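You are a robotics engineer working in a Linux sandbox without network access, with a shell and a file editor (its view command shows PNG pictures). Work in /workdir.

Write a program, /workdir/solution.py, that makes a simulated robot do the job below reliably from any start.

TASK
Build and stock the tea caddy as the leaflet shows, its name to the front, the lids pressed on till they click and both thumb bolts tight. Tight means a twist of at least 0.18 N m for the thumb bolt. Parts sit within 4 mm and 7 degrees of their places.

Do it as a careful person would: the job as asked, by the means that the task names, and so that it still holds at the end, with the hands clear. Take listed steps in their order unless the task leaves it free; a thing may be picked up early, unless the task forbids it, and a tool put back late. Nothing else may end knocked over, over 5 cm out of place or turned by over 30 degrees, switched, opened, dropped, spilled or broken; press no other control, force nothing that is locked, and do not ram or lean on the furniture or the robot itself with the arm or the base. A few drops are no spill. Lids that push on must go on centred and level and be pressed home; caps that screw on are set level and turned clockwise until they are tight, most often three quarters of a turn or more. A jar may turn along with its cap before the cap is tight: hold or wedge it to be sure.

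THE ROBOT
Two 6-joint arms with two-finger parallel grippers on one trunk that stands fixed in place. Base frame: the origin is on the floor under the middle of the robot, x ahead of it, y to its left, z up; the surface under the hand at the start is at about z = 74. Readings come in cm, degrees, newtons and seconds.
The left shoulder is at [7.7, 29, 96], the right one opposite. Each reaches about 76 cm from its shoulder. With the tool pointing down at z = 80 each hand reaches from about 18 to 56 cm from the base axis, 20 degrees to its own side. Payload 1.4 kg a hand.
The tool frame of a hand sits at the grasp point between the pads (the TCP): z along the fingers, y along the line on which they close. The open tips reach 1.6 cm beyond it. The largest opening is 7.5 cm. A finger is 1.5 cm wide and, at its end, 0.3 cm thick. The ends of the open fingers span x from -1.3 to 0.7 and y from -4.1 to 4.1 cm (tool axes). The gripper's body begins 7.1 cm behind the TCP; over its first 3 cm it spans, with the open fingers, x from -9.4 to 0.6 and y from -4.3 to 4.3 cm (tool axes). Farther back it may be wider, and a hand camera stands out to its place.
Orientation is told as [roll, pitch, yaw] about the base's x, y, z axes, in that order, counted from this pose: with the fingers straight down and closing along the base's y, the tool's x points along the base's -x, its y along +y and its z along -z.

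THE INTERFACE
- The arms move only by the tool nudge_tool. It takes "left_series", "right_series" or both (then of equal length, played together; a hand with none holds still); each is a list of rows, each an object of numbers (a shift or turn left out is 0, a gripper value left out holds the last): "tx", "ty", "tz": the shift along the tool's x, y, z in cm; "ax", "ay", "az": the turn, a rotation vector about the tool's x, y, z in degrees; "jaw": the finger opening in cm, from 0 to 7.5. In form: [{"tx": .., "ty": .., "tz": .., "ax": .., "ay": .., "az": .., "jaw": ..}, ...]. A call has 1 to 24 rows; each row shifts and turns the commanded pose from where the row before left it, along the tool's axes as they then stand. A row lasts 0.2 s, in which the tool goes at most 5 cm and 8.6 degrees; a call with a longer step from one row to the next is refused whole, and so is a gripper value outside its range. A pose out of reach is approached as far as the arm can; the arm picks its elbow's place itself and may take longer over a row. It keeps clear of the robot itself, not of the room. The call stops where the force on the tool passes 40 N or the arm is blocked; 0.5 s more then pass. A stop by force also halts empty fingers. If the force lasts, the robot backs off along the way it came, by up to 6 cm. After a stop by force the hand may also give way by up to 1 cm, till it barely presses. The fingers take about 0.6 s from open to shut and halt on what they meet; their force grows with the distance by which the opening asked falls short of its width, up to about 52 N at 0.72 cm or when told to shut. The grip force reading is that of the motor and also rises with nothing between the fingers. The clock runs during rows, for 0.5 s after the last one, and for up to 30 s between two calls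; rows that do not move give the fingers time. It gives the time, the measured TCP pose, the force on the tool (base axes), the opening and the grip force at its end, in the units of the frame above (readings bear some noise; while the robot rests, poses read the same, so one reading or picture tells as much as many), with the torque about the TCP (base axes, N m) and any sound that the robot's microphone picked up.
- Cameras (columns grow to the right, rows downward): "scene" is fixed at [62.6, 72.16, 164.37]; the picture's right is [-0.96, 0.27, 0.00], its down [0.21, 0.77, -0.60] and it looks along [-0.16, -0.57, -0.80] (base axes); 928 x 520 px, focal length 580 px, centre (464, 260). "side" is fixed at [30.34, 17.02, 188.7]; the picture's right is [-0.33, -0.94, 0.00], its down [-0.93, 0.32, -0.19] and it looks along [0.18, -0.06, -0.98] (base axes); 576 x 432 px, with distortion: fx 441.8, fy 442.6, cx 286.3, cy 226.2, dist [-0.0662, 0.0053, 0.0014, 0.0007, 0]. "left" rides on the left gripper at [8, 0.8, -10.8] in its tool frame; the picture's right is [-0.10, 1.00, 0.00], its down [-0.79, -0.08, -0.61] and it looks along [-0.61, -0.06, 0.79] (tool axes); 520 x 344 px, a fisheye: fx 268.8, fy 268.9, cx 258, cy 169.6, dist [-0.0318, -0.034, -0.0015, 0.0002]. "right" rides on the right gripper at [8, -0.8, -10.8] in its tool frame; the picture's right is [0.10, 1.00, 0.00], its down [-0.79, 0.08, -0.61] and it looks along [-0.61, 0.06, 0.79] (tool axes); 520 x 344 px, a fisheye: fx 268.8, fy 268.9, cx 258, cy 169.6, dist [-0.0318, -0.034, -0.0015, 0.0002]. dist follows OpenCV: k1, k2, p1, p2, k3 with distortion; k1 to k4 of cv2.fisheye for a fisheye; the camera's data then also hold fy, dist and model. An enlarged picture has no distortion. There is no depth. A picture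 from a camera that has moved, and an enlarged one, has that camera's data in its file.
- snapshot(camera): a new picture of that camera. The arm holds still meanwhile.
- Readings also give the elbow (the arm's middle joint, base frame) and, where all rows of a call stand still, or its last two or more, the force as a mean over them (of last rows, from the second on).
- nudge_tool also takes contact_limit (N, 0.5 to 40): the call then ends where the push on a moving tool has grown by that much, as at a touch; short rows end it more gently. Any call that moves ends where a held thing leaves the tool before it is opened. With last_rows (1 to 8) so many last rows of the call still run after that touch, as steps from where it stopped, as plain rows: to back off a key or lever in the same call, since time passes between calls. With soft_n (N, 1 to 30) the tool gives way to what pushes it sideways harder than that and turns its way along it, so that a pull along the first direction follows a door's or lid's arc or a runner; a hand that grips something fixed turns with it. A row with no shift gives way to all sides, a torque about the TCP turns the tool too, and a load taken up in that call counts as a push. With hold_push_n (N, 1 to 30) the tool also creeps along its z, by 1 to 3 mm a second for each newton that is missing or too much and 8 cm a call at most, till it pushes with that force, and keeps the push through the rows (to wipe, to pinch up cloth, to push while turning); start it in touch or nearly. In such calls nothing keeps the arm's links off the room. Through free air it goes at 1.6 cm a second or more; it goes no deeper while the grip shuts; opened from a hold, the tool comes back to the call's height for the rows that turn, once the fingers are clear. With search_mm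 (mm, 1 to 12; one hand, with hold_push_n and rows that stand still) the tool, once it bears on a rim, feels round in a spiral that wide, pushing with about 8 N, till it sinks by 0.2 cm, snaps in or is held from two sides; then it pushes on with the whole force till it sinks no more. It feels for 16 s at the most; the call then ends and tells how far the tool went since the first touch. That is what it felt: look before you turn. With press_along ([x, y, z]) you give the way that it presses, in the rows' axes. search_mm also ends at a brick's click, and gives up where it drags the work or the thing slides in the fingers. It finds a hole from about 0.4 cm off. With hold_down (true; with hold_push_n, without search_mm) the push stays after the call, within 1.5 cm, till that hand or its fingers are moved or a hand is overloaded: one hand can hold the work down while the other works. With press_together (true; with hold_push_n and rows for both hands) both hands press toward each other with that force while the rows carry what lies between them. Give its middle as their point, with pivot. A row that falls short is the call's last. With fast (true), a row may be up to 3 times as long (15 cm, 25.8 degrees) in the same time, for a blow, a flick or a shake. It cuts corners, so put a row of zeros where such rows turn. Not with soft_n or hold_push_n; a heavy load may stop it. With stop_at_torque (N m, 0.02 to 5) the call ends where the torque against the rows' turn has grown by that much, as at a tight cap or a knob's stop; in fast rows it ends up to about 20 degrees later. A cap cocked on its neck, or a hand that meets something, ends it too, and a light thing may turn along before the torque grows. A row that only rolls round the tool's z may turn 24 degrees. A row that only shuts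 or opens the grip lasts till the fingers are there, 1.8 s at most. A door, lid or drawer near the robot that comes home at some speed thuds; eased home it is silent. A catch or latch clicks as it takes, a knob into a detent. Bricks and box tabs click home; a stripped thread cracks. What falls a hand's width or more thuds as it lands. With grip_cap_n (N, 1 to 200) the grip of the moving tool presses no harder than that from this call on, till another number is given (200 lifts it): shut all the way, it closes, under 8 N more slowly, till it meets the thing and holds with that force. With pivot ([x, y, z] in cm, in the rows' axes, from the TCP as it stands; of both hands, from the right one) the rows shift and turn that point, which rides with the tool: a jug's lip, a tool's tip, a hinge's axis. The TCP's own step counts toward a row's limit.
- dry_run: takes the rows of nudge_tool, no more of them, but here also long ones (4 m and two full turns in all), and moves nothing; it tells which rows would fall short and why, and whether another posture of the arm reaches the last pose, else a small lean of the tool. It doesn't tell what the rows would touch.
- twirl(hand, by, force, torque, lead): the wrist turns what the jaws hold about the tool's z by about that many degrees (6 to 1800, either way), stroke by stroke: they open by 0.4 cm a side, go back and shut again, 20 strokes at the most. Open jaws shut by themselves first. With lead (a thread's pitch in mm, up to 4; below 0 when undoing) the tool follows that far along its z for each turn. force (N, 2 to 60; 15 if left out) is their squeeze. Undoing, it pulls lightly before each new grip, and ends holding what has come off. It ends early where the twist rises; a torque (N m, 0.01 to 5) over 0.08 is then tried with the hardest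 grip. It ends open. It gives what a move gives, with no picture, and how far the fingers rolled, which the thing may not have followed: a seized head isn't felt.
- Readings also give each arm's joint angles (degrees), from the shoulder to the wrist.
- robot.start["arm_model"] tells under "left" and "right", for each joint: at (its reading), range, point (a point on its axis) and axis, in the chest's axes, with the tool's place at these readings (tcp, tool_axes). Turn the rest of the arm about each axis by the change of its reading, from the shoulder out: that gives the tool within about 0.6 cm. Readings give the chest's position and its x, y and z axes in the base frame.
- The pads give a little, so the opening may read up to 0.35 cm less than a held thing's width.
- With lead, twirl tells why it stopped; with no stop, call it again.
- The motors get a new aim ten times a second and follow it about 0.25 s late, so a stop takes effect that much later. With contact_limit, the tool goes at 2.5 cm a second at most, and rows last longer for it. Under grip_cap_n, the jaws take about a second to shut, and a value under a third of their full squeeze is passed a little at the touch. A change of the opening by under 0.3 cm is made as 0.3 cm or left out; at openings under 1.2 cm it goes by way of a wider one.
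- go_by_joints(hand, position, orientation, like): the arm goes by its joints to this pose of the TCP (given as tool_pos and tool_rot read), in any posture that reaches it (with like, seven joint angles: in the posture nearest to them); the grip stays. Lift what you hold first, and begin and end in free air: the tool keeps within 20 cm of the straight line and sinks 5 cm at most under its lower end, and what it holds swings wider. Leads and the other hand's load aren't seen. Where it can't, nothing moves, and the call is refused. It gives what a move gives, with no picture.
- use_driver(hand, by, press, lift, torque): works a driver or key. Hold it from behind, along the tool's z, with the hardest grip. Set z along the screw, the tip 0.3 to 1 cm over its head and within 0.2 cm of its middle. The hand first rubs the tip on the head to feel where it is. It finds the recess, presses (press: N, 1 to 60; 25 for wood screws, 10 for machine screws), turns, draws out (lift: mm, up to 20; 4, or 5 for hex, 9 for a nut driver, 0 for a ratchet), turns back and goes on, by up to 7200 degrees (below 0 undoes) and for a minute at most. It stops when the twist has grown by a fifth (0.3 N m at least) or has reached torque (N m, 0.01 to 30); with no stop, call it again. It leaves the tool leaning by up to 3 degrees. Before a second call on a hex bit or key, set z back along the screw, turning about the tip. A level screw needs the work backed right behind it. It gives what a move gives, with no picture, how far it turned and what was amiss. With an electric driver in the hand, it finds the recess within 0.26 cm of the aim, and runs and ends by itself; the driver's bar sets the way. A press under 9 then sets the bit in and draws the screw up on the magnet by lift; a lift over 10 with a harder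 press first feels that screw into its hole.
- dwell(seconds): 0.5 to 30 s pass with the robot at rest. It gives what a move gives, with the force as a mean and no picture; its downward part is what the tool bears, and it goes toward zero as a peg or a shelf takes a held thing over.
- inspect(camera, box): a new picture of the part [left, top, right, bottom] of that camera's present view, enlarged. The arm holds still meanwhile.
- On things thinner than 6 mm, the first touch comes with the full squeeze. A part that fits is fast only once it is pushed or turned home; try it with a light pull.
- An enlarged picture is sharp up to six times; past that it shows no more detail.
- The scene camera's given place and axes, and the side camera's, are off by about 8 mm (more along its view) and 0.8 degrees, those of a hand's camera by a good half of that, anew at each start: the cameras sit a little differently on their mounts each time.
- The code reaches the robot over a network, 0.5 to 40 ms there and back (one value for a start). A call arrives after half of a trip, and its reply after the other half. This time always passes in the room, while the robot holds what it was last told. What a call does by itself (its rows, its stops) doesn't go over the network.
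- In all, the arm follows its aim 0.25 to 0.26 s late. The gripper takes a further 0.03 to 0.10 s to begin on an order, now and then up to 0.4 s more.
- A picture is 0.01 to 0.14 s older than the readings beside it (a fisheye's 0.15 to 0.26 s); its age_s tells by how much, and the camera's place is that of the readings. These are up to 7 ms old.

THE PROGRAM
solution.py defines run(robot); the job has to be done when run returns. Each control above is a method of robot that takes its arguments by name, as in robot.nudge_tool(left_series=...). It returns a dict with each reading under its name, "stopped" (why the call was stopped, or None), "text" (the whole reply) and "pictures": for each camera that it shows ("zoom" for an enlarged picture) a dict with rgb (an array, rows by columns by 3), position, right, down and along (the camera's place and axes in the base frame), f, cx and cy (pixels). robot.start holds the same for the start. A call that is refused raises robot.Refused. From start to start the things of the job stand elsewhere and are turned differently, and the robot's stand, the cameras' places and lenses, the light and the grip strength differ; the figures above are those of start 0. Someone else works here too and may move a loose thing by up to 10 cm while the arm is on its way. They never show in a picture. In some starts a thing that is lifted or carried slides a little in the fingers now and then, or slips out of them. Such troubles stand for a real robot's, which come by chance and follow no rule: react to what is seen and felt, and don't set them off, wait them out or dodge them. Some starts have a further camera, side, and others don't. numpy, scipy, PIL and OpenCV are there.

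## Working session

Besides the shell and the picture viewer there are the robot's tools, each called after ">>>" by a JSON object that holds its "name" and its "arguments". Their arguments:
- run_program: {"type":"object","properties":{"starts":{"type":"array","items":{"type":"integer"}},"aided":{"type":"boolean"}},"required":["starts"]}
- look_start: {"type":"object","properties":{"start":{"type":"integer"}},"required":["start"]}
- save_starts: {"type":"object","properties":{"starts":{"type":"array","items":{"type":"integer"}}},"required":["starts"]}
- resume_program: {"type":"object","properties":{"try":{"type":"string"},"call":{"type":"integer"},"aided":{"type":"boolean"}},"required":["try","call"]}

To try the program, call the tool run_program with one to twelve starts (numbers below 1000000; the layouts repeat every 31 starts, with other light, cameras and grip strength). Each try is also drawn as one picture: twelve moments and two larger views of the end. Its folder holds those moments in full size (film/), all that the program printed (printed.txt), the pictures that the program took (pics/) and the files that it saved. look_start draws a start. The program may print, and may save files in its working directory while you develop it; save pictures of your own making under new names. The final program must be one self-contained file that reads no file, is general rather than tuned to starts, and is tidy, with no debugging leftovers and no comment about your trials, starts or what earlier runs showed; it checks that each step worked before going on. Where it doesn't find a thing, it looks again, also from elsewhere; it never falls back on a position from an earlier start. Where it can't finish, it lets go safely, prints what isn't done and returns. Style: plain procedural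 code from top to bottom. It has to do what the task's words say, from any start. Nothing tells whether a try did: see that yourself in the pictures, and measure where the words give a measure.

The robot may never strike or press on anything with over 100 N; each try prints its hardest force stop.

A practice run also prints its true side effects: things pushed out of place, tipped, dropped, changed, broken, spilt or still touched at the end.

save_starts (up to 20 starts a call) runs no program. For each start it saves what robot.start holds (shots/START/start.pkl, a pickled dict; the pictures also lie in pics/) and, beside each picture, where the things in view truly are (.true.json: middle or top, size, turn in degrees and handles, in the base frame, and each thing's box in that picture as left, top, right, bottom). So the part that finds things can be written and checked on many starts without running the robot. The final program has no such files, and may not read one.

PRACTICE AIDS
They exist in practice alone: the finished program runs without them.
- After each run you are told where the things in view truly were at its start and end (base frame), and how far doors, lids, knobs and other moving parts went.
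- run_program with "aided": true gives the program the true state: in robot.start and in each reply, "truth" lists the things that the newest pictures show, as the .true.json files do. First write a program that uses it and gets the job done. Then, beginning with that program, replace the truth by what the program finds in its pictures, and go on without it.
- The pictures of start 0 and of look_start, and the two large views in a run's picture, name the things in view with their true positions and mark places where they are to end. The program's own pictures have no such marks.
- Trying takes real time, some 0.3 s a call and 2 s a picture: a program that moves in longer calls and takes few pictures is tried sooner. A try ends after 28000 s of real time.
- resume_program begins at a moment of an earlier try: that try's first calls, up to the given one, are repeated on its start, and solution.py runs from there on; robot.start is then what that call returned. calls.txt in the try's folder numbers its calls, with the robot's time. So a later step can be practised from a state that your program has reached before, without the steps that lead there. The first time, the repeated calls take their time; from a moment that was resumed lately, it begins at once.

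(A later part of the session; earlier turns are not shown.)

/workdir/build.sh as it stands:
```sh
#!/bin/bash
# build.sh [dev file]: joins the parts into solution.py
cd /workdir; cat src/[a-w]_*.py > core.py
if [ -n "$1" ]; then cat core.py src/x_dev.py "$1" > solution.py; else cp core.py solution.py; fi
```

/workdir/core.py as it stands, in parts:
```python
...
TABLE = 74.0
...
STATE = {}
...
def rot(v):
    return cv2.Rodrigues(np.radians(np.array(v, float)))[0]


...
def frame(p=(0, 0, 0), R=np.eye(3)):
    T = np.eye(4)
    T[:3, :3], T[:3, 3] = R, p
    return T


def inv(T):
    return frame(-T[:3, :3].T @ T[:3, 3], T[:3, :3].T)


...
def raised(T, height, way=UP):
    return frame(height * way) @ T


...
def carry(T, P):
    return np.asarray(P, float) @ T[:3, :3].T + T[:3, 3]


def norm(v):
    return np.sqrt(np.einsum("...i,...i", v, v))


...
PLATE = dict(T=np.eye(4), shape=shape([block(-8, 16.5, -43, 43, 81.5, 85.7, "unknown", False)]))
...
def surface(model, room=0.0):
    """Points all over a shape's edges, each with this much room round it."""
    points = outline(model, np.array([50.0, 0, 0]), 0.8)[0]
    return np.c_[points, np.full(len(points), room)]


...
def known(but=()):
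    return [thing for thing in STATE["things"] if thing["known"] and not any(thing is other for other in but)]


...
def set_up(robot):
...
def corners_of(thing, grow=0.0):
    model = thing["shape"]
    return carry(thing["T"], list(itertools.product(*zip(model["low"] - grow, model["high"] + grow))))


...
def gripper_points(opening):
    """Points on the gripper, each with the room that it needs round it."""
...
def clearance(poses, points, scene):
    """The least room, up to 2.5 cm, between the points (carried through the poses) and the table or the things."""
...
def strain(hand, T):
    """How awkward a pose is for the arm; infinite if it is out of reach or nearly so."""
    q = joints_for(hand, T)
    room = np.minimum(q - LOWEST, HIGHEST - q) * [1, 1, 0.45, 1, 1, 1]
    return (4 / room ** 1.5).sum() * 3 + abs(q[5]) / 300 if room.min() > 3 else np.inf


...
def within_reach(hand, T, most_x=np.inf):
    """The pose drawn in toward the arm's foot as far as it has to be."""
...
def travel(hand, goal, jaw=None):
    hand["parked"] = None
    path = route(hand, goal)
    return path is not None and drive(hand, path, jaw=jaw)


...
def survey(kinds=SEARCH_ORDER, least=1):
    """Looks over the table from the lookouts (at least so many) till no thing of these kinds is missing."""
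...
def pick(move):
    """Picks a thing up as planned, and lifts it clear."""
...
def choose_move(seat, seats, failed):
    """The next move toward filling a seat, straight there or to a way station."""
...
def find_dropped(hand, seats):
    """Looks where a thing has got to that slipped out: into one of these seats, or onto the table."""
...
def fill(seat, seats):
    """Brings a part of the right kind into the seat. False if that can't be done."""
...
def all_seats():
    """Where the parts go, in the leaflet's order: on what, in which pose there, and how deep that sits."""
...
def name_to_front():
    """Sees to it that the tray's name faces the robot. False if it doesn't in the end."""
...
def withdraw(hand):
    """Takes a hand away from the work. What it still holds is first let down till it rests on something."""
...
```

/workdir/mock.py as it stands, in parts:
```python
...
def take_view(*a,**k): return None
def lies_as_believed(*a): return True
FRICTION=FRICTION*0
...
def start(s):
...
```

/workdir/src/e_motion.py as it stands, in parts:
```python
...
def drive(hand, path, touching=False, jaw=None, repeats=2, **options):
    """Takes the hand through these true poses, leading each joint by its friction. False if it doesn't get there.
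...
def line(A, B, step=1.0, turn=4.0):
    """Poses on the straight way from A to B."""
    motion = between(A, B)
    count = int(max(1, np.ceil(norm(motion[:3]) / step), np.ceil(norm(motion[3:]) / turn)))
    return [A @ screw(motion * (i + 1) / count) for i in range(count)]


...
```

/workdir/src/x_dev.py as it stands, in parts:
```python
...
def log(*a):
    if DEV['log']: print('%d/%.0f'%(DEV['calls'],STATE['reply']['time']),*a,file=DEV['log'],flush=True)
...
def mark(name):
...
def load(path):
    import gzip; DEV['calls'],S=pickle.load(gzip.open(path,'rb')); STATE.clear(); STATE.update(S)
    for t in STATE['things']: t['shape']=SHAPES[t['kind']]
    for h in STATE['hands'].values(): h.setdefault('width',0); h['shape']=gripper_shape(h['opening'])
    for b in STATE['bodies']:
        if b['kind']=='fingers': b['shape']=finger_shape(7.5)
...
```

```bash
cd /workdir; sed -i 's/^def lies_as_believed(\*a): return True/def lies_as_believed(*a): return True\ndef survey(*a,**k): return True/' mock.py; export OMP_NUM_THREADS=1; timeout 500 python3 t34.py 5 lid 'green tea' 2>&1 | tail -20; cat tmp/m1.txt; ls e7.py tmp/e7* 2>/dev/null; cat e5.py
```

```text
lid 10 [35. 42.] head 19 cost 4.2 left True [-120.   72.   50.] lean 111 True 26 0s 2s
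lid 3 [25. 26.] head 18 cost 2.4 left True [ -0.  72. -75.] lean 46 True 25 0s 2s
lid 1 [38. 42.] head -9 cost 2.1 left True [ -0.  72. -75.] lean 64 True 25 1s 3s
lid 5 [24. 30.] head -115 cost 3.2 left True [ -0.  72. -75.] lean 76 True 26 2s 7s
lid 1 [32. 45.] head 7 cost 2.7 left True [-20.  72. -50.] lean 111 True 26 1s 3s
green tea 14 [67. 45.] head -179 cost inf None False   False 0 33s 33s
green tea 4 [36. 52.] head -70 cost 1.9 left True [ 20. -60. -50.] lean 25 True 24 1s 4s
green tea 5 [36. 37.] head -109 cost 1.5 left True [ 40. -60. -25.] lean 21 True 23 3s 7s
green tea 6 [58. -6.] head 115 cost 2.3 right True [120.  72. -25.] lean 27 True 24 34s 70s
green tea 5 [37. 37.] head -178 cost 1.3 left True [ 40. -60. -25.] lean 21 True 24 1s 3s
Bolt tight: 0.30 N m.
Bolt tight: 0.30 N m.
4 ...................... 393 755 real 31
Bolt tight: 0.30 N m.
Bolt tight: 0.30 N m.
0 ...................... 451 882 real 56
def run(robot):
    for s in (5,6,8):
        load('/workdir/runs/018_start%d/state_18.pkl'%s)
        if norm(np.array(STATE['reply']['right_tool_pos'])-robot.start['right_tool_pos'])+norm(np.array(STATE['reply']['left_tool_pos'])-robot.start['left_tool_pos'])<.3: break
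    r=begin(robot,'/workdir/runs/018_start%d/state_18.pkl'%s); STATE['heard']=''
    tray=things_of('tray')[0]; b=[t for t in things_of('bolt') if t['done']][0]
    h,tilt,y0,y1=plan_strokes(b); print(s,h['side'],tilt,y0,y1); side=h['side']
    park(STATE['hands'][OTHER[side]])
    def height():
        z=b['local'][2,3]; put(b,tray['T']@frame((np.sign(b['local'][0,3])*SOCKET,0,z)),tray,np.array([.03,.03,.15,.1,.1,0]))
        look(h,b,[play(tray,.2,1)],None,True,tray); return in_tray(b['T'])[2].round(2)
    travel(h,raised(on_bolt(b,y0,tilt),3),STROKE_OPENING); print(height(),height())
    stops=0
    for k in range(34):
        H=on_bolt(b,y0,tilt); settle(h,H,within=.15,tries=2)
        set_jaw(h,0,grip_cap_n=200); o=h['opening']; t0=STATE['reply'][side+'_ft_torque']
        ok=drive(h,arc(b,tilt,y0,y1,8,.05),True,stop_at_torque=.2); rep=STATE['reply']
        yaw=tool_angles(h['T'])[0]
        if not ok: mark('stop%d'%stops)
        set_jaw(h,STROKE_OPENING); drive(h,arc(b,tilt,yaw,y0,16),fast=True)
        z=height() if k%3==0 or not ok or k>15 else ''
        print(k,'%.0f'%rep['time'],rep['stopped'] or '','%.0f'%yaw,rep[side+'_ft_torque'][2],z,tray['T'][:2,3] if z else '','%.1f'%heading(tray['T'][:,0]) if z else '',STATE['heard'])
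        if k==14: mark('mid')
        stops+=not ok
        if stops==3: break
```

```bash
cd /workdir; ls shots | tr '\n' ' '; cat > e7.py <<'EOF'
def which(robot):
    for s in (0,3,5,8):
        st=pickle.load(open(f'/workdir/shots/{s}/start.pkl','rb'))
        if norm(np.array(st['right_tool_pos'])-robot.start['right_tool_pos'])+norm(np.array(st['left_tool_pos'])-robot.start['left_tool_pos'])<.3: return s
def topple(kind,seats,n=0):
    seat=[s for s in seats if s['kind']==kind][n]
    move=choose_move(seat,seats,[])
    if move['cost']==np.inf or not pick(move): log('NO PICK'); return
    hand,t=move['hand'],move['thing']; rng=np.random.default_rng(1)
    G=inv(t['local']); pts=surface(t['shape'])[:,:3]; best=(np.inf,None)
    others=known([t])
    for x in range(26,50,2):
        for y in range(-40,41,3):
            for yaw in range(0,360,30):
                R=rot([0,0,yaw])@rot([40,0,0] if 'divider' in kind else [0,-45,0] if kind!='lid' else [0,-70,0])
                T=frame((x,y,TABLE+.6-(pts@R[2]).min()),R); c=strain(hand,T@G)
                if c<best[0]+3:
                    L=frame((x,y,TABLE+1),rot([0,0,yaw])@rot([90,0,0] if 'divider' in kind else [0,-90,0]))
                    room=clearance([raised(L,3)],surface(t['shape'],0),[]) 
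                    P=carry(L,pts); gap=min(norm((carry(inv(o['T']),P)-np.clip(carry(inv(o['T']),P),o['shape']['low'],o['shape']['high']))[:,:2]).min() for o in others)
                    c=c+max(0,7-gap)*.6
                    if c<best[0] and clearance([T@G],gripper_points(7.5),others+[PLATE])>.3: best=(c,T@G)
    log('TOPPLE',kind,best[0],best[1][:3,3])
    try:
        travel(hand,within_reach(hand,raised(best[1],5))); drive(hand,line(hand['T'],best[1]))
    except Dropped: log('dropped early')
    find_dropped(hand,[]); mark('top_'+kind.replace(' ','_'))
    ok=fill(seat,seats); log('RESULT',kind,ok); print(kind,ok)
def run(robot):
    s=which(robot); set_up(robot); seats=all_seats(); survey(least=3)
    STATE["front"] = min(corners_of(thing)[:, 0].min() for thing in known())
    print(s,'name',name_to_front())
    if s==0:
        print(fill(seats[6],seats))
        topple('post',seats)
    if s==3:
        topple('long divider',seats)
    if s==5:
        topple('black tea',seats); topple('beaker',seats); topple('lid',seats)
    if s==8:
        topple('short divider',seats); topple('bolt',seats)
    for hand in STATE['hands'].values(): withdraw(hand)
EOF
./build.sh e7.py; python3 -c "import solution"
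```

```text
0 1 10 11 12 13 14 15 16 17 18 19 2 3 4 5 6 7 8 9 
```

```bash
cd /workdir; sed -i "s/topple('short divider',seats); topple('bolt',seats)/topple('short divider',seats); print([fill(x,seats) for x in seats[15:18]]); topple('bolt',seats)/" e7.py; ./build.sh e7.py; python3 -c "import solution"
```

```text
(no output)
```

>>> {"name": "run_program", "arguments": {"starts": [0,3,5,8]}}

```text
start 0: the program ran to its end; ended at 581 s after 287 calls; force stops 0; side effects: caddy post on the floor; picture: runs/029_start0/film.png
truly, at the start (base frame, cm): tea caddy middle [53.0, 10.3, 76.0], turned -88.0 degrees; long divider middle [39.8, 8.0, 75.8], turned -91.0 degrees; short divider middle [56.8, -12.3, 75.8], turned -90.0 degrees; short divider middle [56.8, -16.5, 75.8], turned -90.0 degrees; short divider middle [56.8, -20.7, 75.8], turned -90.0 degrees; sugar carton middle [69.9, -26.2, 76.3], turned -150.0 degrees; coffee carton middle [34.9, -21.5, 76.3], turned 115.0 degrees; creamer carton middle [80.9, -28.8, 76.3], turned -55.0 degrees; cocoa carton middle [40.7, -10.6, 76.3], turned -3.0 degrees; black tea tin middle [56.4, 34.1, 77.7], turned 81.0 degrees; green tea tin middle [69.1, 21.6, 77.7], turned 34.0 degrees; camomile tin middle [33.9, 49.9, 77.7], turned -32.0 degrees; spoon beaker middle [52.2, 46.7, 77.7], turned 128.0 degrees; handle post middle [44.8, -28.6, 79.2], turned -107.0 degrees; handle post middle [43.2, -34.0, 79.2], turned -107.0 degrees; handle bar middle [32.0, 2.3, 75.0], turned -95.0 degrees
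truly, at the end (base frame, cm): tea caddy middle [53.0, 10.3, 76.0], turned -88.0 degrees; long divider middle [39.8, 8.0, 75.8], turned -91.0 degrees; short divider middle [56.8, -12.3, 75.8], turned -90.0 degrees; short divider middle [56.8, -16.5, 75.8], turned -90.0 degrees; short divider middle [56.8, -20.7, 75.8], turned -90.0 degrees; sugar carton middle [69.9, -26.2, 76.3], turned -150.0 degrees; coffee carton middle [34.9, -21.5, 76.3], turned 115.0 degrees; creamer carton middle [78.2, -29.5, 76.3], turned -56.0 degrees; cocoa carton middle [40.7, -10.6, 76.3], turned -3.0 degrees; black tea tin middle [56.4, 34.1, 77.7], turned 81.0 degrees; green tea tin middle [69.1, 21.6, 77.7], turned 34.0 degrees; camomile tin middle [33.9, 49.9, 77.7], turned -32.0 degrees; spoon beaker middle [52.2, 46.7, 77.7], turned 128.0 degrees; handle post middle [52.4, 24.5, 81.6], turned 3.0 degrees; handle post middle [5.2, -51.7, 1.1], turned -137.0 degrees; handle bar middle [32.0, 2.3, 75.0], turned -95.0 degrees
0 name True
False
post True

start 3: the program crashed; ended at 138 s after 78 calls; force stops 0; side effects: caddy long is still touched; picture: runs/029_start3/film.png
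truly, at the start (base frame, cm): tea caddy middle [49.5, -0.4, 76.0], turned 84.0 degrees; long divider middle [36.0, 0.3, 75.8], turned -89.0 degrees; short divider middle [53.6, -21.6, 75.8], turned -85.0 degrees; short divider middle [53.9, -25.8, 75.8], turned -85.0 degrees; short divider middle [54.3, -30.0, 75.8], turned -85.0 degrees; sugar carton middle [28.1, -25.5, 76.3], turned -110.0 degrees; coffee carton middle [41.6, -28.7, 76.3], turned 94.0 degrees; creamer carton middle [52.9, -52.2, 76.3], turned -55.0 degrees; cocoa carton middle [33.5, -46.6, 76.3], turned -161.0 degrees; black tea tin middle [47.7, 23.6, 77.7], turned 14.0 degrees; green tea tin middle [61.9, 37.6, 77.7], turned -10.0 degrees; camomile tin middle [46.0, 37.9, 77.7], turned -90.0 degrees; spoon beaker middle [28.5, 36.3, 77.7], turned -89.0 degrees; handle post middle [52.1, -36.8, 79.2], turned -98.0 degrees; handle post middle [51.3, -42.3, 79.2], turned -98.0 degrees; handle bar middle [26.4, -2.5, 75.0], turned -89.0 degrees
truly, at the end (base frame, cm): tea caddy middle [49.9, -0.5, 76.0], turned -96.0 degrees; long divider middle [36.0, 0.4, 77.9], turned -89.0 degrees; short divider middle [53.6, -21.6, 75.8], turned -85.0 degrees; short divider middle [53.9, -25.8, 75.8], turned -85.0 degrees; short divider middle [54.3, -30.0, 75.8], turned -85.0 degrees; sugar carton middle [28.1, -25.5, 76.3], turned -110.0 degrees; coffee carton middle [41.6, -28.7, 76.3], turned 94.0 degrees; creamer carton middle [52.9, -52.2, 76.3], turned -55.0 degrees; cocoa carton middle [33.5, -46.6, 76.3], turned -161.0 degrees; black tea tin middle [47.7, 23.6, 77.7], turned 14.0 degrees; green tea tin middle [61.9, 37.6, 77.7], turned -10.0 degrees; camomile tin middle [46.0, 37.9, 77.7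], turned -90.0 degrees; spoon beaker middle [28.5, 36.3, 77.7], turned -89.0 degrees; handle post middle [52.1, -36.8, 79.2], turned -98.0 degrees; handle post middle [51.3, -42.3, 79.2], turned -98.0 degrees; handle bar middle [26.4, -2.5, 75.0], turned -89.0 degrees
3 name True
Traceback (most recent call last):
  File "solution.py", line 2352, in run
    topple('long divider',seats)
    ~~~~~~^^^^^^^^^^^^^^^^^^^^^^
  File "solution.py", line 2338, in topple
    log('TOPPLE',kind,best[0],best[1][:3,3])
                              ~~~~~~~^^^^^^
TypeError: 'NoneType' object is not subscriptable

start 5: the program crashed; ended at 114 s after 56 calls; force stops 0; side effects: none; picture: runs/029_start5/film.png
truly, at the start (base frame, cm): tea caddy middle [44.1, 2.8, 76.0], turned -95.0 degrees; long divider middle [29.3, 5.4, 75.8], turned -86.0 degrees; short divider middle [50.1, -18.8, 75.8], turned -78.0 degrees; short divider middle [50.9, -22.9, 75.8], turned -78.0 degrees; short divider middle [51.8, -27.0, 75.8], turned -78.0 degrees; sugar carton middle [38.7, -42.8, 76.3], turned -36.0 degrees; coffee carton middle [25.0, -36.0, 76.3], turned -139.0 degrees; creamer carton middle [37.1, -33.9, 76.3], turned 174.0 degrees; cocoa carton middle [24.4, -22.2, 76.3], turned -154.0 degrees; black tea tin middle [43.0, 24.7, 77.7], turned -18.0 degrees; green tea tin middle [41.2, 36.0, 77.7], turned 72.0 degrees; camomile tin middle [60.7, 29.0, 77.7], turned 53.0 degrees; spoon beaker middle [48.9, 44.4, 77.7], turned 177.0 degrees; handle post middle [54.7, -34.4, 79.2], turned -96.0 degrees; handle post middle [54.2, -40.0, 79.2], turned -96.0 degrees; handle bar middle [22.7, 3.7, 75.0], turned -89.0 degrees
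truly, at the end (base frame, cm): tea caddy middle [44.1, 2.8, 76.0], turned -95.0 degrees; long divider middle [29.3, 5.4, 75.8], turned -86.0 degrees; short divider middle [50.1, -18.8, 75.8], turned -78.0 degrees; short divider middle [50.9, -22.9, 75.8], turned -78.0 degrees; short divider middle [51.8, -27.0, 75.8], turned -78.0 degrees; sugar carton middle [38.7, -42.8, 76.3], turned -36.0 degrees; coffee carton middle [25.0, -36.0, 76.3], turned -139.0 degrees; creamer carton middle [37.1, -33.9, 76.3], turned 174.0 degrees; cocoa carton middle [24.4, -22.2, 76.3], turned -154.0 degrees; black tea tin middle [35.5, -20.2, 76.5], turned 25.0 degrees; green tea tin middle [41.2, 36.0, 77.7], turned 72.0 degrees; camomile tin middle [60.7, 29.0, 77.7], turned 53.0 degrees; spoon beaker middle [48.9, 44.4, 77.7], turned 177.0 degrees; handle post middle [54.7, -34.4, 79.2], turned -96.0 degrees; handle post middle [54.2, -40.0, 79.2], turned -96.0 degrees; handle bar middle [22.7, 3.7, 75.0], turned -89.0 degrees
5 name True
Traceback (most recent call last):
  File "solution.py", line 2354, in run
    topple('black tea',seats); topple('beaker',seats); topple('lid',seats)
    ~~~~~~^^^^^^^^^^^^^^^^^^^
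  File "solution.py", line 2343, in topple
    ok=fill(seat,seats); log('RESULT',kind,ok); print(kind,ok)
  File "solution.py", line 2309, in fill
    ok=_fill(seat,seats); mark([s is seat for s in seats].index(True)); return ok
  File "solution.py", line 1938, in fill
    reached = carry_out(move)
  File "solution.py", line 1915, in carry_out
    if pick(move):
       ~~~~^^^^^^
  File "solution.py", line 1695, in pick
    if base_of(thing)["lost"] or norm(between(thing["T"] @ move["G"], move["H"])[:3]) > 2 or not reach(move):
                                                                                                 ~~~~~^^^^^^
  File "solution.py", line 1675, in reach
    if has_fallen(thing) and not lies_as_believed(hand, thing):
                                 ~~~~~~~~~~~~~~~~^^^^^^^^^^^^^
  File "solution.py", line 2300, in g
    r=f(*a,**k)
  File "solution.py", line 1602, in lies_as_believed
    middle, upward = frame(thing["shape"]["middle"]), np.eye(3)[np.abs(T[2]).argmax()]
                                                      ~~~~~~~~~^^^^^^^^^^^^^^^^^^^^^^^
IndexError: index 3 is out of bounds for axis 0 with size 3

start 8: the program crashed; ended at 72 s after 35 calls; force stops 0; side effects: caddy short is still touched; picture: runs/029_start8/film.png
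truly, at the start (base frame, cm): tea caddy middle [52.3, 4.5, 76.0], turned -90.0 degrees; long divider middle [40.5, 1.7, 75.8], turned -96.0 degrees; short divider middle [57.8, -16.6, 75.8], turned -92.0 degrees; short divider middle [57.6, -20.8, 75.8], turned -92.0 degrees; short divider middle [57.4, -25.0, 75.8], turned -92.0 degrees; sugar carton middle [48.2, -37.7, 76.3], turned -103.0 degrees; coffee carton middle [57.2, -47.3, 76.3], turned 30.0 degrees; creamer carton middle [33.7, -21.8, 76.3], turned -102.0 degrees; cocoa carton middle [42.1, -19.4, 76.3], turned -23.0 degrees; black tea tin middle [41.5, 45.7, 77.7], turned 63.0 degrees; green tea tin middle [68.5, 40.0, 77.7], turned -113.0 degrees; camomile tin middle [51.1, 46.5, 77.7], turned -104.0 degrees; spoon beaker middle [64.7, 22.0, 77.7], turned -66.0 degrees; handle post middle [56.6, -31.7, 79.2], turned -86.0 degrees; handle post middle [57.0, -37.3, 79.2], turned -86.0 degrees; handle bar middle [33.4, 3.0, 75.0], turned -87.0 degrees
truly, at the end (base frame, cm): tea caddy middle [52.3, 4.5, 76.0], turned -90.0 degrees; long divider middle [40.5, 1.7, 75.8], turned -96.0 degrees; short divider middle [57.8, -16.6, 75.8], turned -92.0 degrees; short divider middle [57.6, -20.8, 75.8], turned -92.0 degrees; short divider middle [57.5, -25.1, 78.0], turned -92.0 degrees; sugar carton middle [48.2, -37.7, 76.3], turned -103.0 degrees; coffee carton middle [57.2, -47.3, 76.3], turned 30.0 degrees; creamer carton middle [33.7, -21.8, 76.3], turned -102.0 degrees; cocoa carton middle [42.1, -19.4, 76.3], turned -23.0 degrees; black tea tin middle [41.5, 45.7, 77.7], turned 63.0 degrees; green tea tin middle [68.5, 40.0, 77.7], turned -113.0 degrees; camomile tin middle [51.1, 46.5, 77.7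], turned -104.0 degrees; spoon beaker middle [64.7, 22.0, 77.7], turned -66.0 degrees; handle post middle [56.6, -31.7, 79.2], turned -86.0 degrees; handle post middle [57.0, -37.3, 79.2], turned -86.0 degrees; handle bar middle [33.4, 3.0, 75.0], turned -87.0 degrees
8 name True
Traceback (most recent call last):
  File "solution.py", line 2356, in run
    topple('short divider',seats); print([fill(x,seats) for x in seats[15:18]]); topple('bolt',seats)
    ~~~~~~^^^^^^^^^^^^^^^^^^^^^^^
  File "solution.py", line 2338, in topple
    log('TOPPLE',kind,best[0],best[1][:3,3])
                              ~~~~~~~^^^^^^
TypeError: 'NoneType' object is not subscriptable
```

```bash
cd /workdir; grep -v '  drive' runs/029_start0/log.txt | cut -c1-230
```

```text
16/42 MARK survey real 87
21/48 LETTERING left 0.33248427672955977
22/48 LETTERING right 0.3360743653914909
22/48 MARK name real 103
22/48 PLAN creamer inf 0s
27/70 look#1 creamer 0.85  ri0.85/68 d [ 0.17 -0.19  0.    0.    0.    0.47] at [ 40.25  26.7   -0.     0.    -0.   122.49] 
30/74   press 2 {} [0.5  0.03 0.74] [0.3, -0.6, 0.8]
34/81 look#2 creamer 0.89  ri0.89/64 d [ 0.99 -0.74  0.    0.    0.    0.01] at [ 40.28  26.4   -0.     0.    -0.   122.56] 
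34/81 PLAN creamer inf 0s
38/97 look#3 creamer 0.83  ri0.83/69 d [-0.05 -0.1   0.    0.    0.   -0.16] at [ 40.39  26.41  -0.     0.    -0.   122.4 ] 
40/101   press 2 {} [ 0.16 -0.05 -0.92] [-2.9, -0.1, 1.8]
41/101   TEXT nudge_tool the right forearm leant on something, up to 4 N
42/104   TEXT nudge_tool the right forearm leant on something, up to 4 N
45/108 look#4 creamer 0.92  ri0.92/65 d [ 1.11 -0.72  0.    0.    0.    0.25] at [ 40.34  26.2   -0.     0.    -0.   122.7 ] 
45/108 PLAN creamer inf 0s
50/123 look#5 creamer 0.84  ri0.84/69 d [ 0.03 -0.07  0.    0.    0.    0.03] at [ 40.38  26.26  -0.     0.    -0.   122.73] 
56/130   press 2 {} [0.23 0.06 0.13] [-2.5, 0.1, 1.2]
57/130   TEXT nudge_tool the right forearm leant on something, up to 5 N
58/133   TEXT nudge_tool the right forearm leant on something, up to 5 N
60/136   register ['right'] True 0.60 of 41
60/136 look#6 creamer 0.98  ri0.98/63 d [ 1.29 -0.82  0.    0.    0.   -0.27] at [ 40.31  26.27  -0.     0.    -0.   122.52] 
60/136 PLAN creamer inf 0s
64/150 look#7 creamer 0.83  ri0.83/69 d [-0.07 -0.13  0.    0.    0.   -0.31] at [ 40.46  26.27  -0.     0.    -0.   122.21] 
66/154   press 2 {} [ 0.15 -0.   -0.85] [-1.8, 0.2, 2.0]
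71/161   register ['right'] True 0.58 of 32
71/161 look#8 creamer 0.91  ri0.91/68 d [ 1.   -0.71  0.    0.    0.    1.12] at [ 40.47  25.96  -0.     0.    -0.   123.37] 
71/161 PLAN creamer inf 1s
76/177 look#9 creamer 0.85  ri0.85/69 d [-0.01 -0.11  0.    0.    0.   -0.06] at [ 40.57  26.01  -0.     0.    -0.   123.3 ] 
82/184   press 2 {} [ 0.18  0.05 -0.25] [-5.4, 0.3, 2.4]
86/190 look#10 creamer 0.88  ri0.88/69 d [ 0.86 -0.58  0.    0.    0.    0.2 ] at [ 40.52  25.5   -0.     0.    -0.   123.54] 
86/190 PLAN creamer inf 1s
90/204 look#11 creamer 0.83  ri0.83/69 d [-0.08 -0.12  0.    0.    0.   -0.3 ] at [ 40.66  25.49  -0.     0.    -0.   123.24] 
92/208   press 2 {} [ 0.21 -0.02 -0.44] [-2.7, -0.9, 2.0]
97/215 look#12 creamer 0.87  ri0.87/68 d [ 1.04 -0.73  0.    0.    0.    0.66] at [ 40.65  25.21  -0.     0.    -0.   123.94] 
97/215 PLAN creamer inf 1s
101/229 look#13 creamer 0.83  ri0.83/73 d [0.07 0.07 0.   0.   0.   0.18] at [ 40.54  25.24  -0.     0.    -0.   124.12] 
104/233   press 2 {} [ 0.12  0.04 -0.51] [0.5, 0.1, 0.2]
109/240   register ['right'] True 0.60 of 39
109/240 look#14 creamer 0.84  ri0.84/69 d [ 1.02 -0.69  0.    0.    0.    0.21] at [ 40.49  24.92  -0.     0.    -0.   124.36] 
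109/240 PLAN creamer inf 1s
114/254 look#15 creamer 0.87  ri0.87/74 d [ 0.03 -0.15  0.    0.    0.   -0.14] at [ 40.6   25.03  -0.     0.    -0.   124.22] 
117/259   press 2 {} [ 0.25 -0.02 -0.6 ] [-1.3, 0.6, 2.0]
122/267 look#16 creamer 0.97  ri0.97/65 d [ 0.98 -0.6   0.    0.    0.    0.15] at [ 40.5   24.62  -0.     0.    -0.   124.4 ] 
122/267 PLAN creamer inf 2s
126/279 look#17 creamer 0.84  ri0.84/75 d [-0.01 -0.15  0.    0.    0.   -0.21] at [ 40.63  24.7   -0.     0.    -0.   124.19] 
132/287   press 2 {} [ 0.02  0.01 -0.11] [-4.5, 0.7, 2.0]
137/294 look#18 creamer 0.88  ri0.88/69 d [ 0.8  -0.3   0.    0.    0.   -1.98] at [ 40.92  24.05  -0.     0.    -0.   122.23] 
137/294 PLAN creamer inf 1s
140/303 look#19 creamer 0.76  ri0.76/82 d [ 0.04 -0.02  0.    0.    0.   -0.1 ] at [ 40.92  24.09  -0.     0.    -0.   122.13] 
143/308   press 2 {} [ 0.11  0.01 -0.46] [1.1, 0.0, 1.6]
148/315 look#20 creamer 0.80  ri0.80/76 d [ 1.36 -0.23  0.    0.    0.   -0.01] at [ 40.87  23.9   -0.     0.    -0.   122.16] 
148/315 MARK 6 real 587
148/315 PLAN post 2.6 right [-17.  10.   0.] [-0.    0.    8.16] [ 41.12 -18.    74.  ] 4s
151/328 look#21 post 0.91  ri0.91/192 d [ 0.03 -0.01 -0.01  0.23  0.39 -0.01] at [ 44.68 -12.6    0.39   0.23   0.39 -14.17] 
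153/331 look#22 post 0.90  ri0.90/205 d [-0.01 -0.   -0.02  0.05 -0.15 -0.01] at [ 44.82 -12.55   0.37   0.28   0.23 -13.78] 
158/338 look#23 post 0.62 x2 ri0.62/45 d [-0.03  0.24 -0.08  0.83  0.28 -0.05] at [ 44.9  -12.35   4.49   1.     0.6  -13.99] 
158/338 TOPPLE post 0.46453937794692524 [ 28.7  -34.31  81.65]
161/346   TEXT nudge_tool heard: thud
162/349 MARK top_post real 652
166/349   find post False [ 25.84 -40.  ] 
172/361   find post False [ 25.84 -40.  ] 
178/374   find post False [ 25.84 -40.  ] 
182/385   find post False [ 25.84 -40.  ] 
186/395   find post False [ 25.84 -40.  ] 
190/404   find post False [ 25.84 -40.  ] 
194/414   find post False [ 25.84 -40.  ] 
198/424   find post False [ 25.84 -40.  ] 
202/433   find post False [ 25.84 -40.  ] 
202/433 PLAN post 2.6 right [-12.  10.  -0.] [-0.   -0.    8.16] [ 41.12 -18.    74.  ] 2s
204/441   find post False [ 25.84 -40.  ] 
206/446 look#24 post 0.95  ri0.95/162 d [ 0.   -0.   -0.01  0.07  0.02 -0.01] at [ 39.11 -11.25   0.35   0.14  -0.09 -13.89] 
208/448 look#25 post 0.92  ri0.92/171 d [ 0.    0.   -0.   -0.01 -0.03  0.02] at [ 39.15 -11.26   0.35   0.13  -0.13 -13.85] 
213/454 look#26 post 0.55 x2 ri0.55/44 d [ 0.03  0.26  0.01  1.33 -0.23 -0.03] at [ 39.18 -11.01   4.44   1.61  -0.39 -13.14] 
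215/458 look#27 post 0.74  ri0.74/55 d [ 0.06 -0.05 -0.09 -0.92 -0.32  0.02] at [ 28.36 -13.41   2.09  -1.01  -0.33   0.05] 
221/464 look#28 post 0.71  ri0.71/55 d [ 0.   -0.02 -0.03 -0.27 -0.05  0.02] at [ 28.24 -13.36   0.47  -0.56  -0.09  -0.04] 
226/469 look#29 post 0.97  ri0.97/58 d [ 0.02 -0.02  0.   -0.    0.   -0.32] at [ 28.21 -13.23   0.     0.     0.    -0.18] 
230/469   find post False [ 25.84 -40.  ] 
236/482   find post False [ 25.84 -40.  ] 
242/494   find post False [ 25.84 -40.  ] 
246/505   find post False [ 25.84 -40.  ] 
250/514   find post False [ 25.84 -40.  ] 
254/523   find post True [ 25.84 -40.  ] [ 51.15 -11.63]
254/523 PLAN post 1.6 left [-88.  40.  -0.] [-0.    0.    8.32] direct 0s
259/539 look#30 post 0.92  le0.92/42 d [-0.07  0.06  0.   -0.    0.   -0.43] at [ 28.02 -13.29   0.    -0.     0.    -0.88] 
261/541 look#31 post 0.75  le0.75/60 d [ 0.11  0.03  0.   -0.    0.   -0.25] at [ 28.13 -13.26   0.    -0.     0.    -1.14] 
267/548 look#32 post 0.89  le0.89/50 d [-0.09 -0.03  0.1  -0.03  1.01  0.03] at [ 27.82 -13.43   1.02  -0.19   1.5   -1.15] 
271/555   register ['scene'] True 0.57 of 529
271/555 look#33 post 0.82  le0.81/43 sc0.83/61 d [-0.   -0.    0.05  0.02 -1.04 -0.43] at [-13.87  -0.11   6.08  -0.46  -1.21  89.64] 
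272/555 look#34 tray 0.91  le0.91/132 d [ 0.02  0.01  0.    0.    0.   -0.01] at [0. 0. 0. 0. 0. 0.] 
277/560   register ['scene'] True 0.58 of 496
277/560 look#35 post 0.85  le0.90/40 sc0.80/48 d [ 0.07 -0.01 -0.01 -0.1  -0.05 -0.07] at [-14.18   0.07   4.38  -0.16  -0.09  90.07] 
279/563   TEXT nudge_tool the left tool went since the first touch: [0.03, -0.03, -0.95] | stopped in row 3 (left hand): it sank and bears again, or is held from two sides; the commanded pose is now the measured one
279/566   press 8 {'search_mm': 4} [ 0.01 -0.01 -0.9 ] [-0.4, -0.3, 1.1]
281/566   register ['scene'] True 0.58 of 440
281/566 look#36 post 0.75  le0.89/28 sc0.60/28 d [-0.15  0.02  0.01  0.06  1.15 -0.15] at [-14.2    0.06   2.85  -0.03   0.31  89.91] 
285/570 look#37 post 0.72  le0.72/45 d [-0.    0.01 -0.01 -0.03 -0.25 -0.01] at [-14.21  -0.     2.79  -0.03  -0.25  89.99] 
285/570 MARK 15 real 1111
285/570 RESULT post True
```

View /workdir/runs/029_start0/film.png

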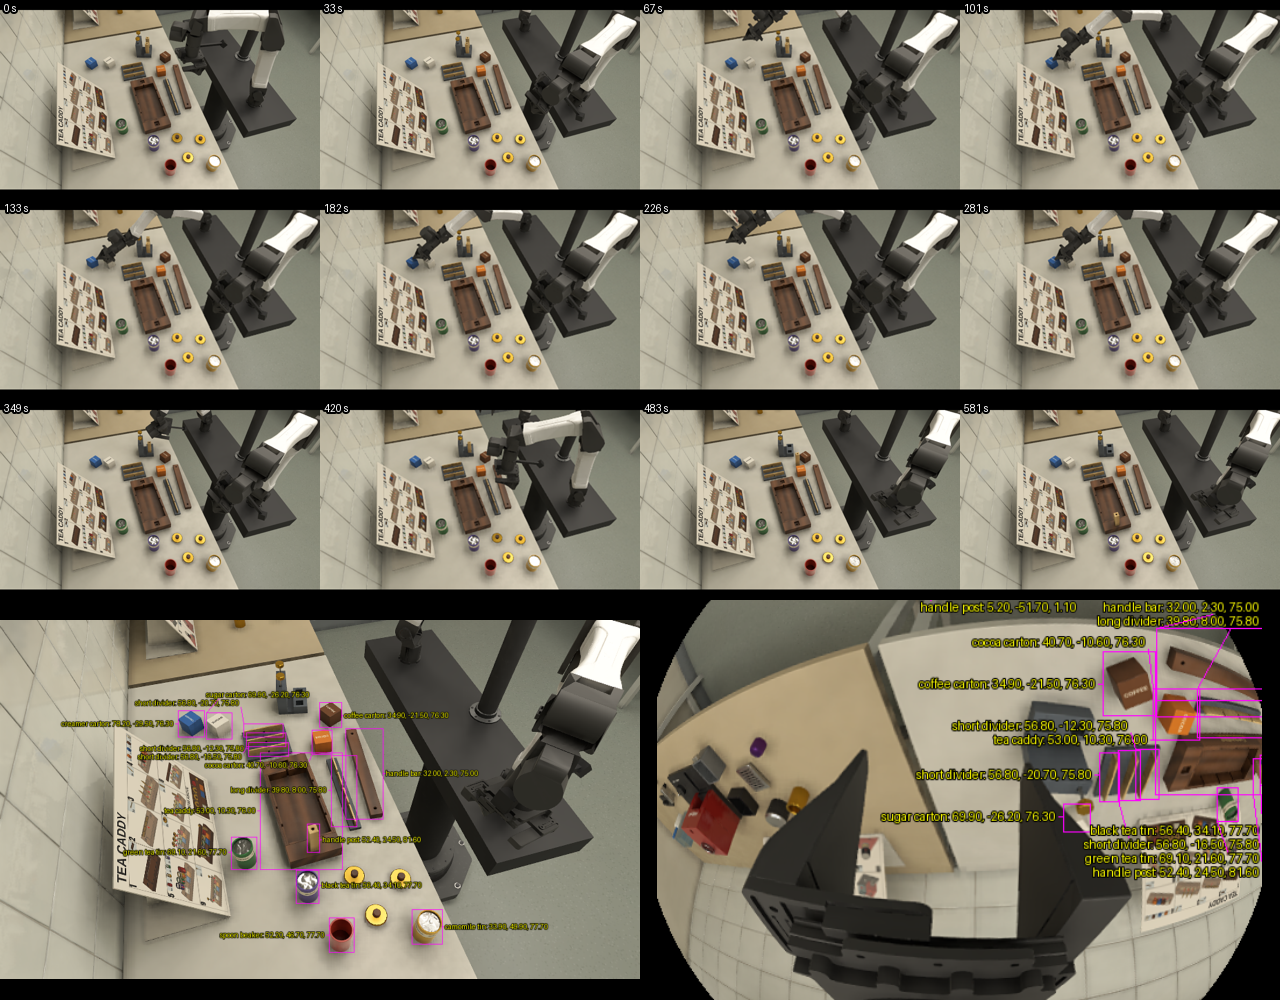

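```bash
cd /workdir; sed -n '/^60\/136 PLAN/,/^97\/215/p' runs/029_start0/log.txt | cut -c1-230; cat recs.py; python3 recs.py runs/029_start0 64 71 | cut -c1-400
```

```text
60/136 PLAN creamer inf 0s
63/150   drive r 2  True dq [-0.18  0.3   0.94 -0.13  0.19 -0.24] eq [ 0.11 -0.14  0.98 -0.56  0.3  -0.01] e [-0.14  0.04 -0.4 ] F [0. 0. 1.] o 0.0
63/150   drive r 27  True dq [ -0.08  10.97 -27.19  20.84  -0.14  -0.04] eq [ 0.01 -0.23  1.12 -0.54  0.21 -0.19] e [-0.14  0.04 -0.4 ] F [0. 0. 1.] o 0.0
64/150 look#7 creamer 0.83  ri0.83/69 d [-0.07 -0.13  0.    0.    0.   -0.31] at [ 40.46  26.27  -0.     0.    -0.   122.21] 
65/152   drive r 2  True dq [-0.33  2.48 -1.14 -1.62 -0.5  -0.15] eq [ 0.05  0.18 -0.66  0.28  0.01  0.07] e [0.09 0.06 0.19] F [-5.  0.  2.] o 0.0
66/154   press 2 {} [ 0.15 -0.   -0.85] [-1.8, 0.2, 2.0]
70/161   drive r 3  True dq [-0.04 -1.37  0.12 -2.99  0.03 -0.16] eq [-0.1   0.04  0.27  0.83 -0.08  0.16] e [-0.26 -0.12 -0.59] F [ 1. -0. -1.] o 0.0
70/161   drive r 3  True dq [ 0.13 -1.6   0.16 -2.63  0.08 -0.02] eq [-0.1   0.04  0.27  0.83 -0.08  0.16] e [-0.26 -0.12 -0.59] F [ 1. -0. -1.] o 0.0
70/161   drive r 4  True dq [-0.02 -4.44  1.87  2.57 -0.01 -0.01] eq [-0.1   0.05  0.26  0.84 -0.08  0.16] e [-0.26 -0.12 -0.59] F [ 1. -0. -1.] o 0.0
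71/161   register ['right'] True 0.58 of 32
71/161 look#8 creamer 0.91  ri0.91/68 d [ 1.   -0.71  0.    0.    0.    1.12] at [ 40.47  25.96  -0.     0.    -0.   123.37] 
71/161 PLAN creamer inf 1s
75/177   drive r 1  True dq [-0.1  -0.27 -0.57 -0.32  0.17  0.05] eq [-0.09  1.03 -1.88  1.12  0.39  0.06] e [ 0.04 -0.24 -0.2 ] F [ 1. -0. -1.] o 0.0
75/177   drive r 2  True dq [ 0.08  0.87  0.28  0.92  0.26 -0.2 ] eq [-0.09  1.04 -1.88  1.13  0.39  0.06] e [ 0.04 -0.24 -0.2 ] F [ 1. -0. -1.] o 0.0
75/177   drive r 28  True dq [ -0.08   8.9  -25.08  22.11   0.05   0.4 ] eq [-0.09  1.07 -1.94  1.18  0.41  0.01] e [ 0.04 -0.24 -0.2 ] F [ 1. -0. -1.] o 0.0
76/177 look#9 creamer 0.85  ri0.85/69 d [-0.01 -0.11  0.    0.    0.   -0.06] at [ 40.57  26.01  -0.     0.    -0.   123.3 ] 
78/180   drive r 2  True dq [-0.27  1.32 -0.11  0.46  0.07  0.  ] eq [-0.16  0.55 -0.29  0.01 -0.19 -0.06] e [-0.05 -0.15 -0.45] F [-4.  0.  2.] o 0.0
78/180   drive r 2  True dq [-0.03  3.05 -2.1  -1.31 -0.47 -0.14] eq [-0.15  0.44 -0.05 -0.11 -0.19 -0.06] e [-0.05 -0.15 -0.45] F [-4.  0.  2.] o 0.0
79/181   drive r 1  True dq [ 0.16 -0.61  0.43 -0.08  0.19  0.06] eq [ 0.01 -0.03  1.21 -0.82 -0.15 -0.04] e [-0.16  0.05 -0.62] F [-0.  1. -1.] o 0.0
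80/182   drive r 1  True dq [-0.01 -0.03 -1.09  0.76  0.16  0.04] eq [-0.04  0.2   0.48 -0.32  0.03 -0.04] e [-0.12 -0.07 -0.51] F [-0. -0. -0.] o 0.0
81/182   drive r 1  True dq [ 0.04 -0.22 -0.43  0.3  -0.03  0.04] eq [-0.02 -0.   -0.48  0.75 -0.02 -0.07] e [-0.02 -0.03  0.13] F [ 4.  0. -1.] o 0.0
82/184   press 2 {} [ 0.18  0.05 -0.25] [-5.4, 0.3, 2.4]
85/190   drive r 3  True dq [-0.   -1.41  0.38 -3.61  0.02 -0.1 ] eq [-0.05  0.18 -0.14  1.37  0.03  0.34] e [-0.27 -0.08 -0.65] F [ 2.  0. -1.] o 0.0
85/190   drive r 4  True dq [-0.02 -4.31  1.62  2.69 -0.01 -0.01] eq [-0.05  0.17 -0.12  1.36  0.03  0.34] e [-0.27 -0.08 -0.65] F [ 2.  0. -1.] o 0.0
86/190 look#10 creamer 0.88  ri0.88/69 d [ 0.86 -0.58  0.    0.    0.    0.2 ] at [ 40.52  25.5   -0.     0.    -0.   123.54] 
86/190 PLAN creamer inf 1s
89/204   drive r 1  True dq [-0.24  0.79 -0.14  0.07 -0.07 -0.3 ] eq [ 0.02 -0.08 -0.56  0.04  0.14  0.1 ] e [ 0.17 -0.    0.53] F [-2.  0.  1.] o 0.0
89/204   drive r 26  True dq [  0.05   8.5  -22.6   18.36  -0.1    0.34] eq [-0.04  0.17 -1.01  0.21  0.06  0.02] e [ 0.17 -0.    0.53] F [-2.  0.  1.] o 0.0
90/204 look#11 creamer 0.83  ri0.83/69 d [-0.08 -0.12  0.    0.    0.   -0.3 ] at [ 40.66  25.49  -0.     0.    -0.   123.24] 
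91/206   drive r 3  True dq [-0.27  2.85 -0.39 -1.87 -0.33 -0.26] eq [ 0.09  0.18  0.01 -0.08  0.25  0.1 ] e [-0.04  0.03 -0.21] F [ 1. -0.  0.] o 0.0
92/208   press 2 {} [ 0.21 -0.02 -0.44] [-2.7, -0.9, 2.0]
96/215   drive r 3  True dq [ 0.02 -1.   -0.4  -2.44  0.06 -0.37] eq [-0.07  0.41 -0.8   1.52 -0.08  0.27] e [-0.09 -0.06 -0.48] F [ 2.  1. -2.] o 0.0
96/215   drive r 3  True dq [ 0.01 -1.8   0.6  -2.78  0.1   0.  ] eq [-0.06  0.41 -0.8   1.52 -0.08  0.27] e [-0.09 -0.06 -0.48] F [ 2.  1. -2.] o 0.0
96/215   drive r 3  True dq [-0.02 -4.45  1.9   2.55 -0.02 -0.01] eq [-0.06  0.4  -0.79  1.52 -0.08  0.27] e [-0.09 -0.06 -0.48] F [ 2.  1. -2.] o 0.0
97/215 look#12 creamer 0.87  ri0.87/68 d [ 1.04 -0.73  0.    0.    0.    0.66] at [ 40.65  25.21  -0.     0.    -0.   123.94] 
import pickle,sys,numpy as np
f=open(sys.argv[1]+'/rec.pkl','rb'); a,b=int(sys.argv[2]),int(sys.argv[3])
while True:
    try: op=pickle.load(f)
    except EOFError: break
    if a<=op.get('calls',-1)+1<=b:
        for n,c,r in op['replies']:
            side=[k[:-7] for k in op['kw'] if k.endswith('_series')]
            if side:
                s=side[0]; rows=op['kw'][s+'_series']; print(op['calls']+1,n,s,r['time'],r[s+'_tool_pos'],r[s+'_tool_rot'],r[s+'_opening'],r[s+'_ft_force'],r['stopped'],len(rows),[[round(x.get(k,0),1) for k in('tx','ty','tz')] for x in rows[:9]])
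            if len(sys.argv)>4 and r.get('truth'):
                L=r['truth']; L=L.get('things',L) if isinstance(L,dict) else L
                print('   ',op['calls']+1,[{k:v for k,v in t.items() if k!='box'} for t in L if sys.argv[4] in t['name']])
65 nudge_tool right 152.1 [79.03, -28.87, 79.34] [-56.7, -14.7, 91.8] 0.0 [-5.0, 0.1, 1.9] None 3 [[-0.1, -0.1, 0.4], [0.3, 0.6, 0.4], [0.0, 0.0, 0.0]]
66 nudge_tool right 153.8 [79.2, -28.86, 78.49] [-57.5, -14.6, 92.0] 0.0 [-1.8, 0.2, 2.0] None 6 [[0, 0, 0.0], [0, 0, 0.0], [0, 0, 0.0], [0, 0, 0.0], [0, 0, 0.0], [0, 0, 0.0]]
67 nudge_tool right 156.6 [77.63, -28.72, 78.2] [-63.9, -14.2, 93.9] 0.0 [5.7, -0.2, 1.2] None 11 [[-0.0, 0.1, -0.2], [-0.0, 0.1, -0.2], [-0.0, 0.1, -0.2], [-0.0, 0.1, -0.2], [-0.0, 0.1, -0.2], [-0.0, 0.1, -0.2], [-0.0, 0.1, -0.2], [-0.0, 0.1, -0.2], [-0.0, 0.1, -0.2]]
68 nudge_tool right 158.2 [76.7, -28.91, 78.4] [-59.7, -14.3, 92.8] 0.0 [3.1, 0.0, -0.6] None 5 [[-0.3, -1.1, -0.6], [-0.2, -0.6, -0.3], [-0.2, -0.6, -0.3], [-0.2, -0.6, -0.3], [0.0, 0.0, 0.0]]
69 nudge_tool right 159.5 [76.66, -28.72, 78.5] [-59.5, -14.4, 92.8] 0.0 [1.4, 0.7, -1.7] None 4 [[-0.2, -0.9, -0.1], [-0.6, -0.9, -0.1], [-0.2, -0.9, -0.1], [0.0, 0.0, 0.0]]
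70 nudge_tool right 160.8 [77.35, -28.85, 80.6] [-62.7, -14.4, 93.5] 0.0 [1.3, -0.2, -0.7] None 4 [[0.1, -0.7, -0.2], [-0.2, -1.0, -0.1], [-0.2, -0.9, -0.1], [0.0, 0.0, 0.0]]
```

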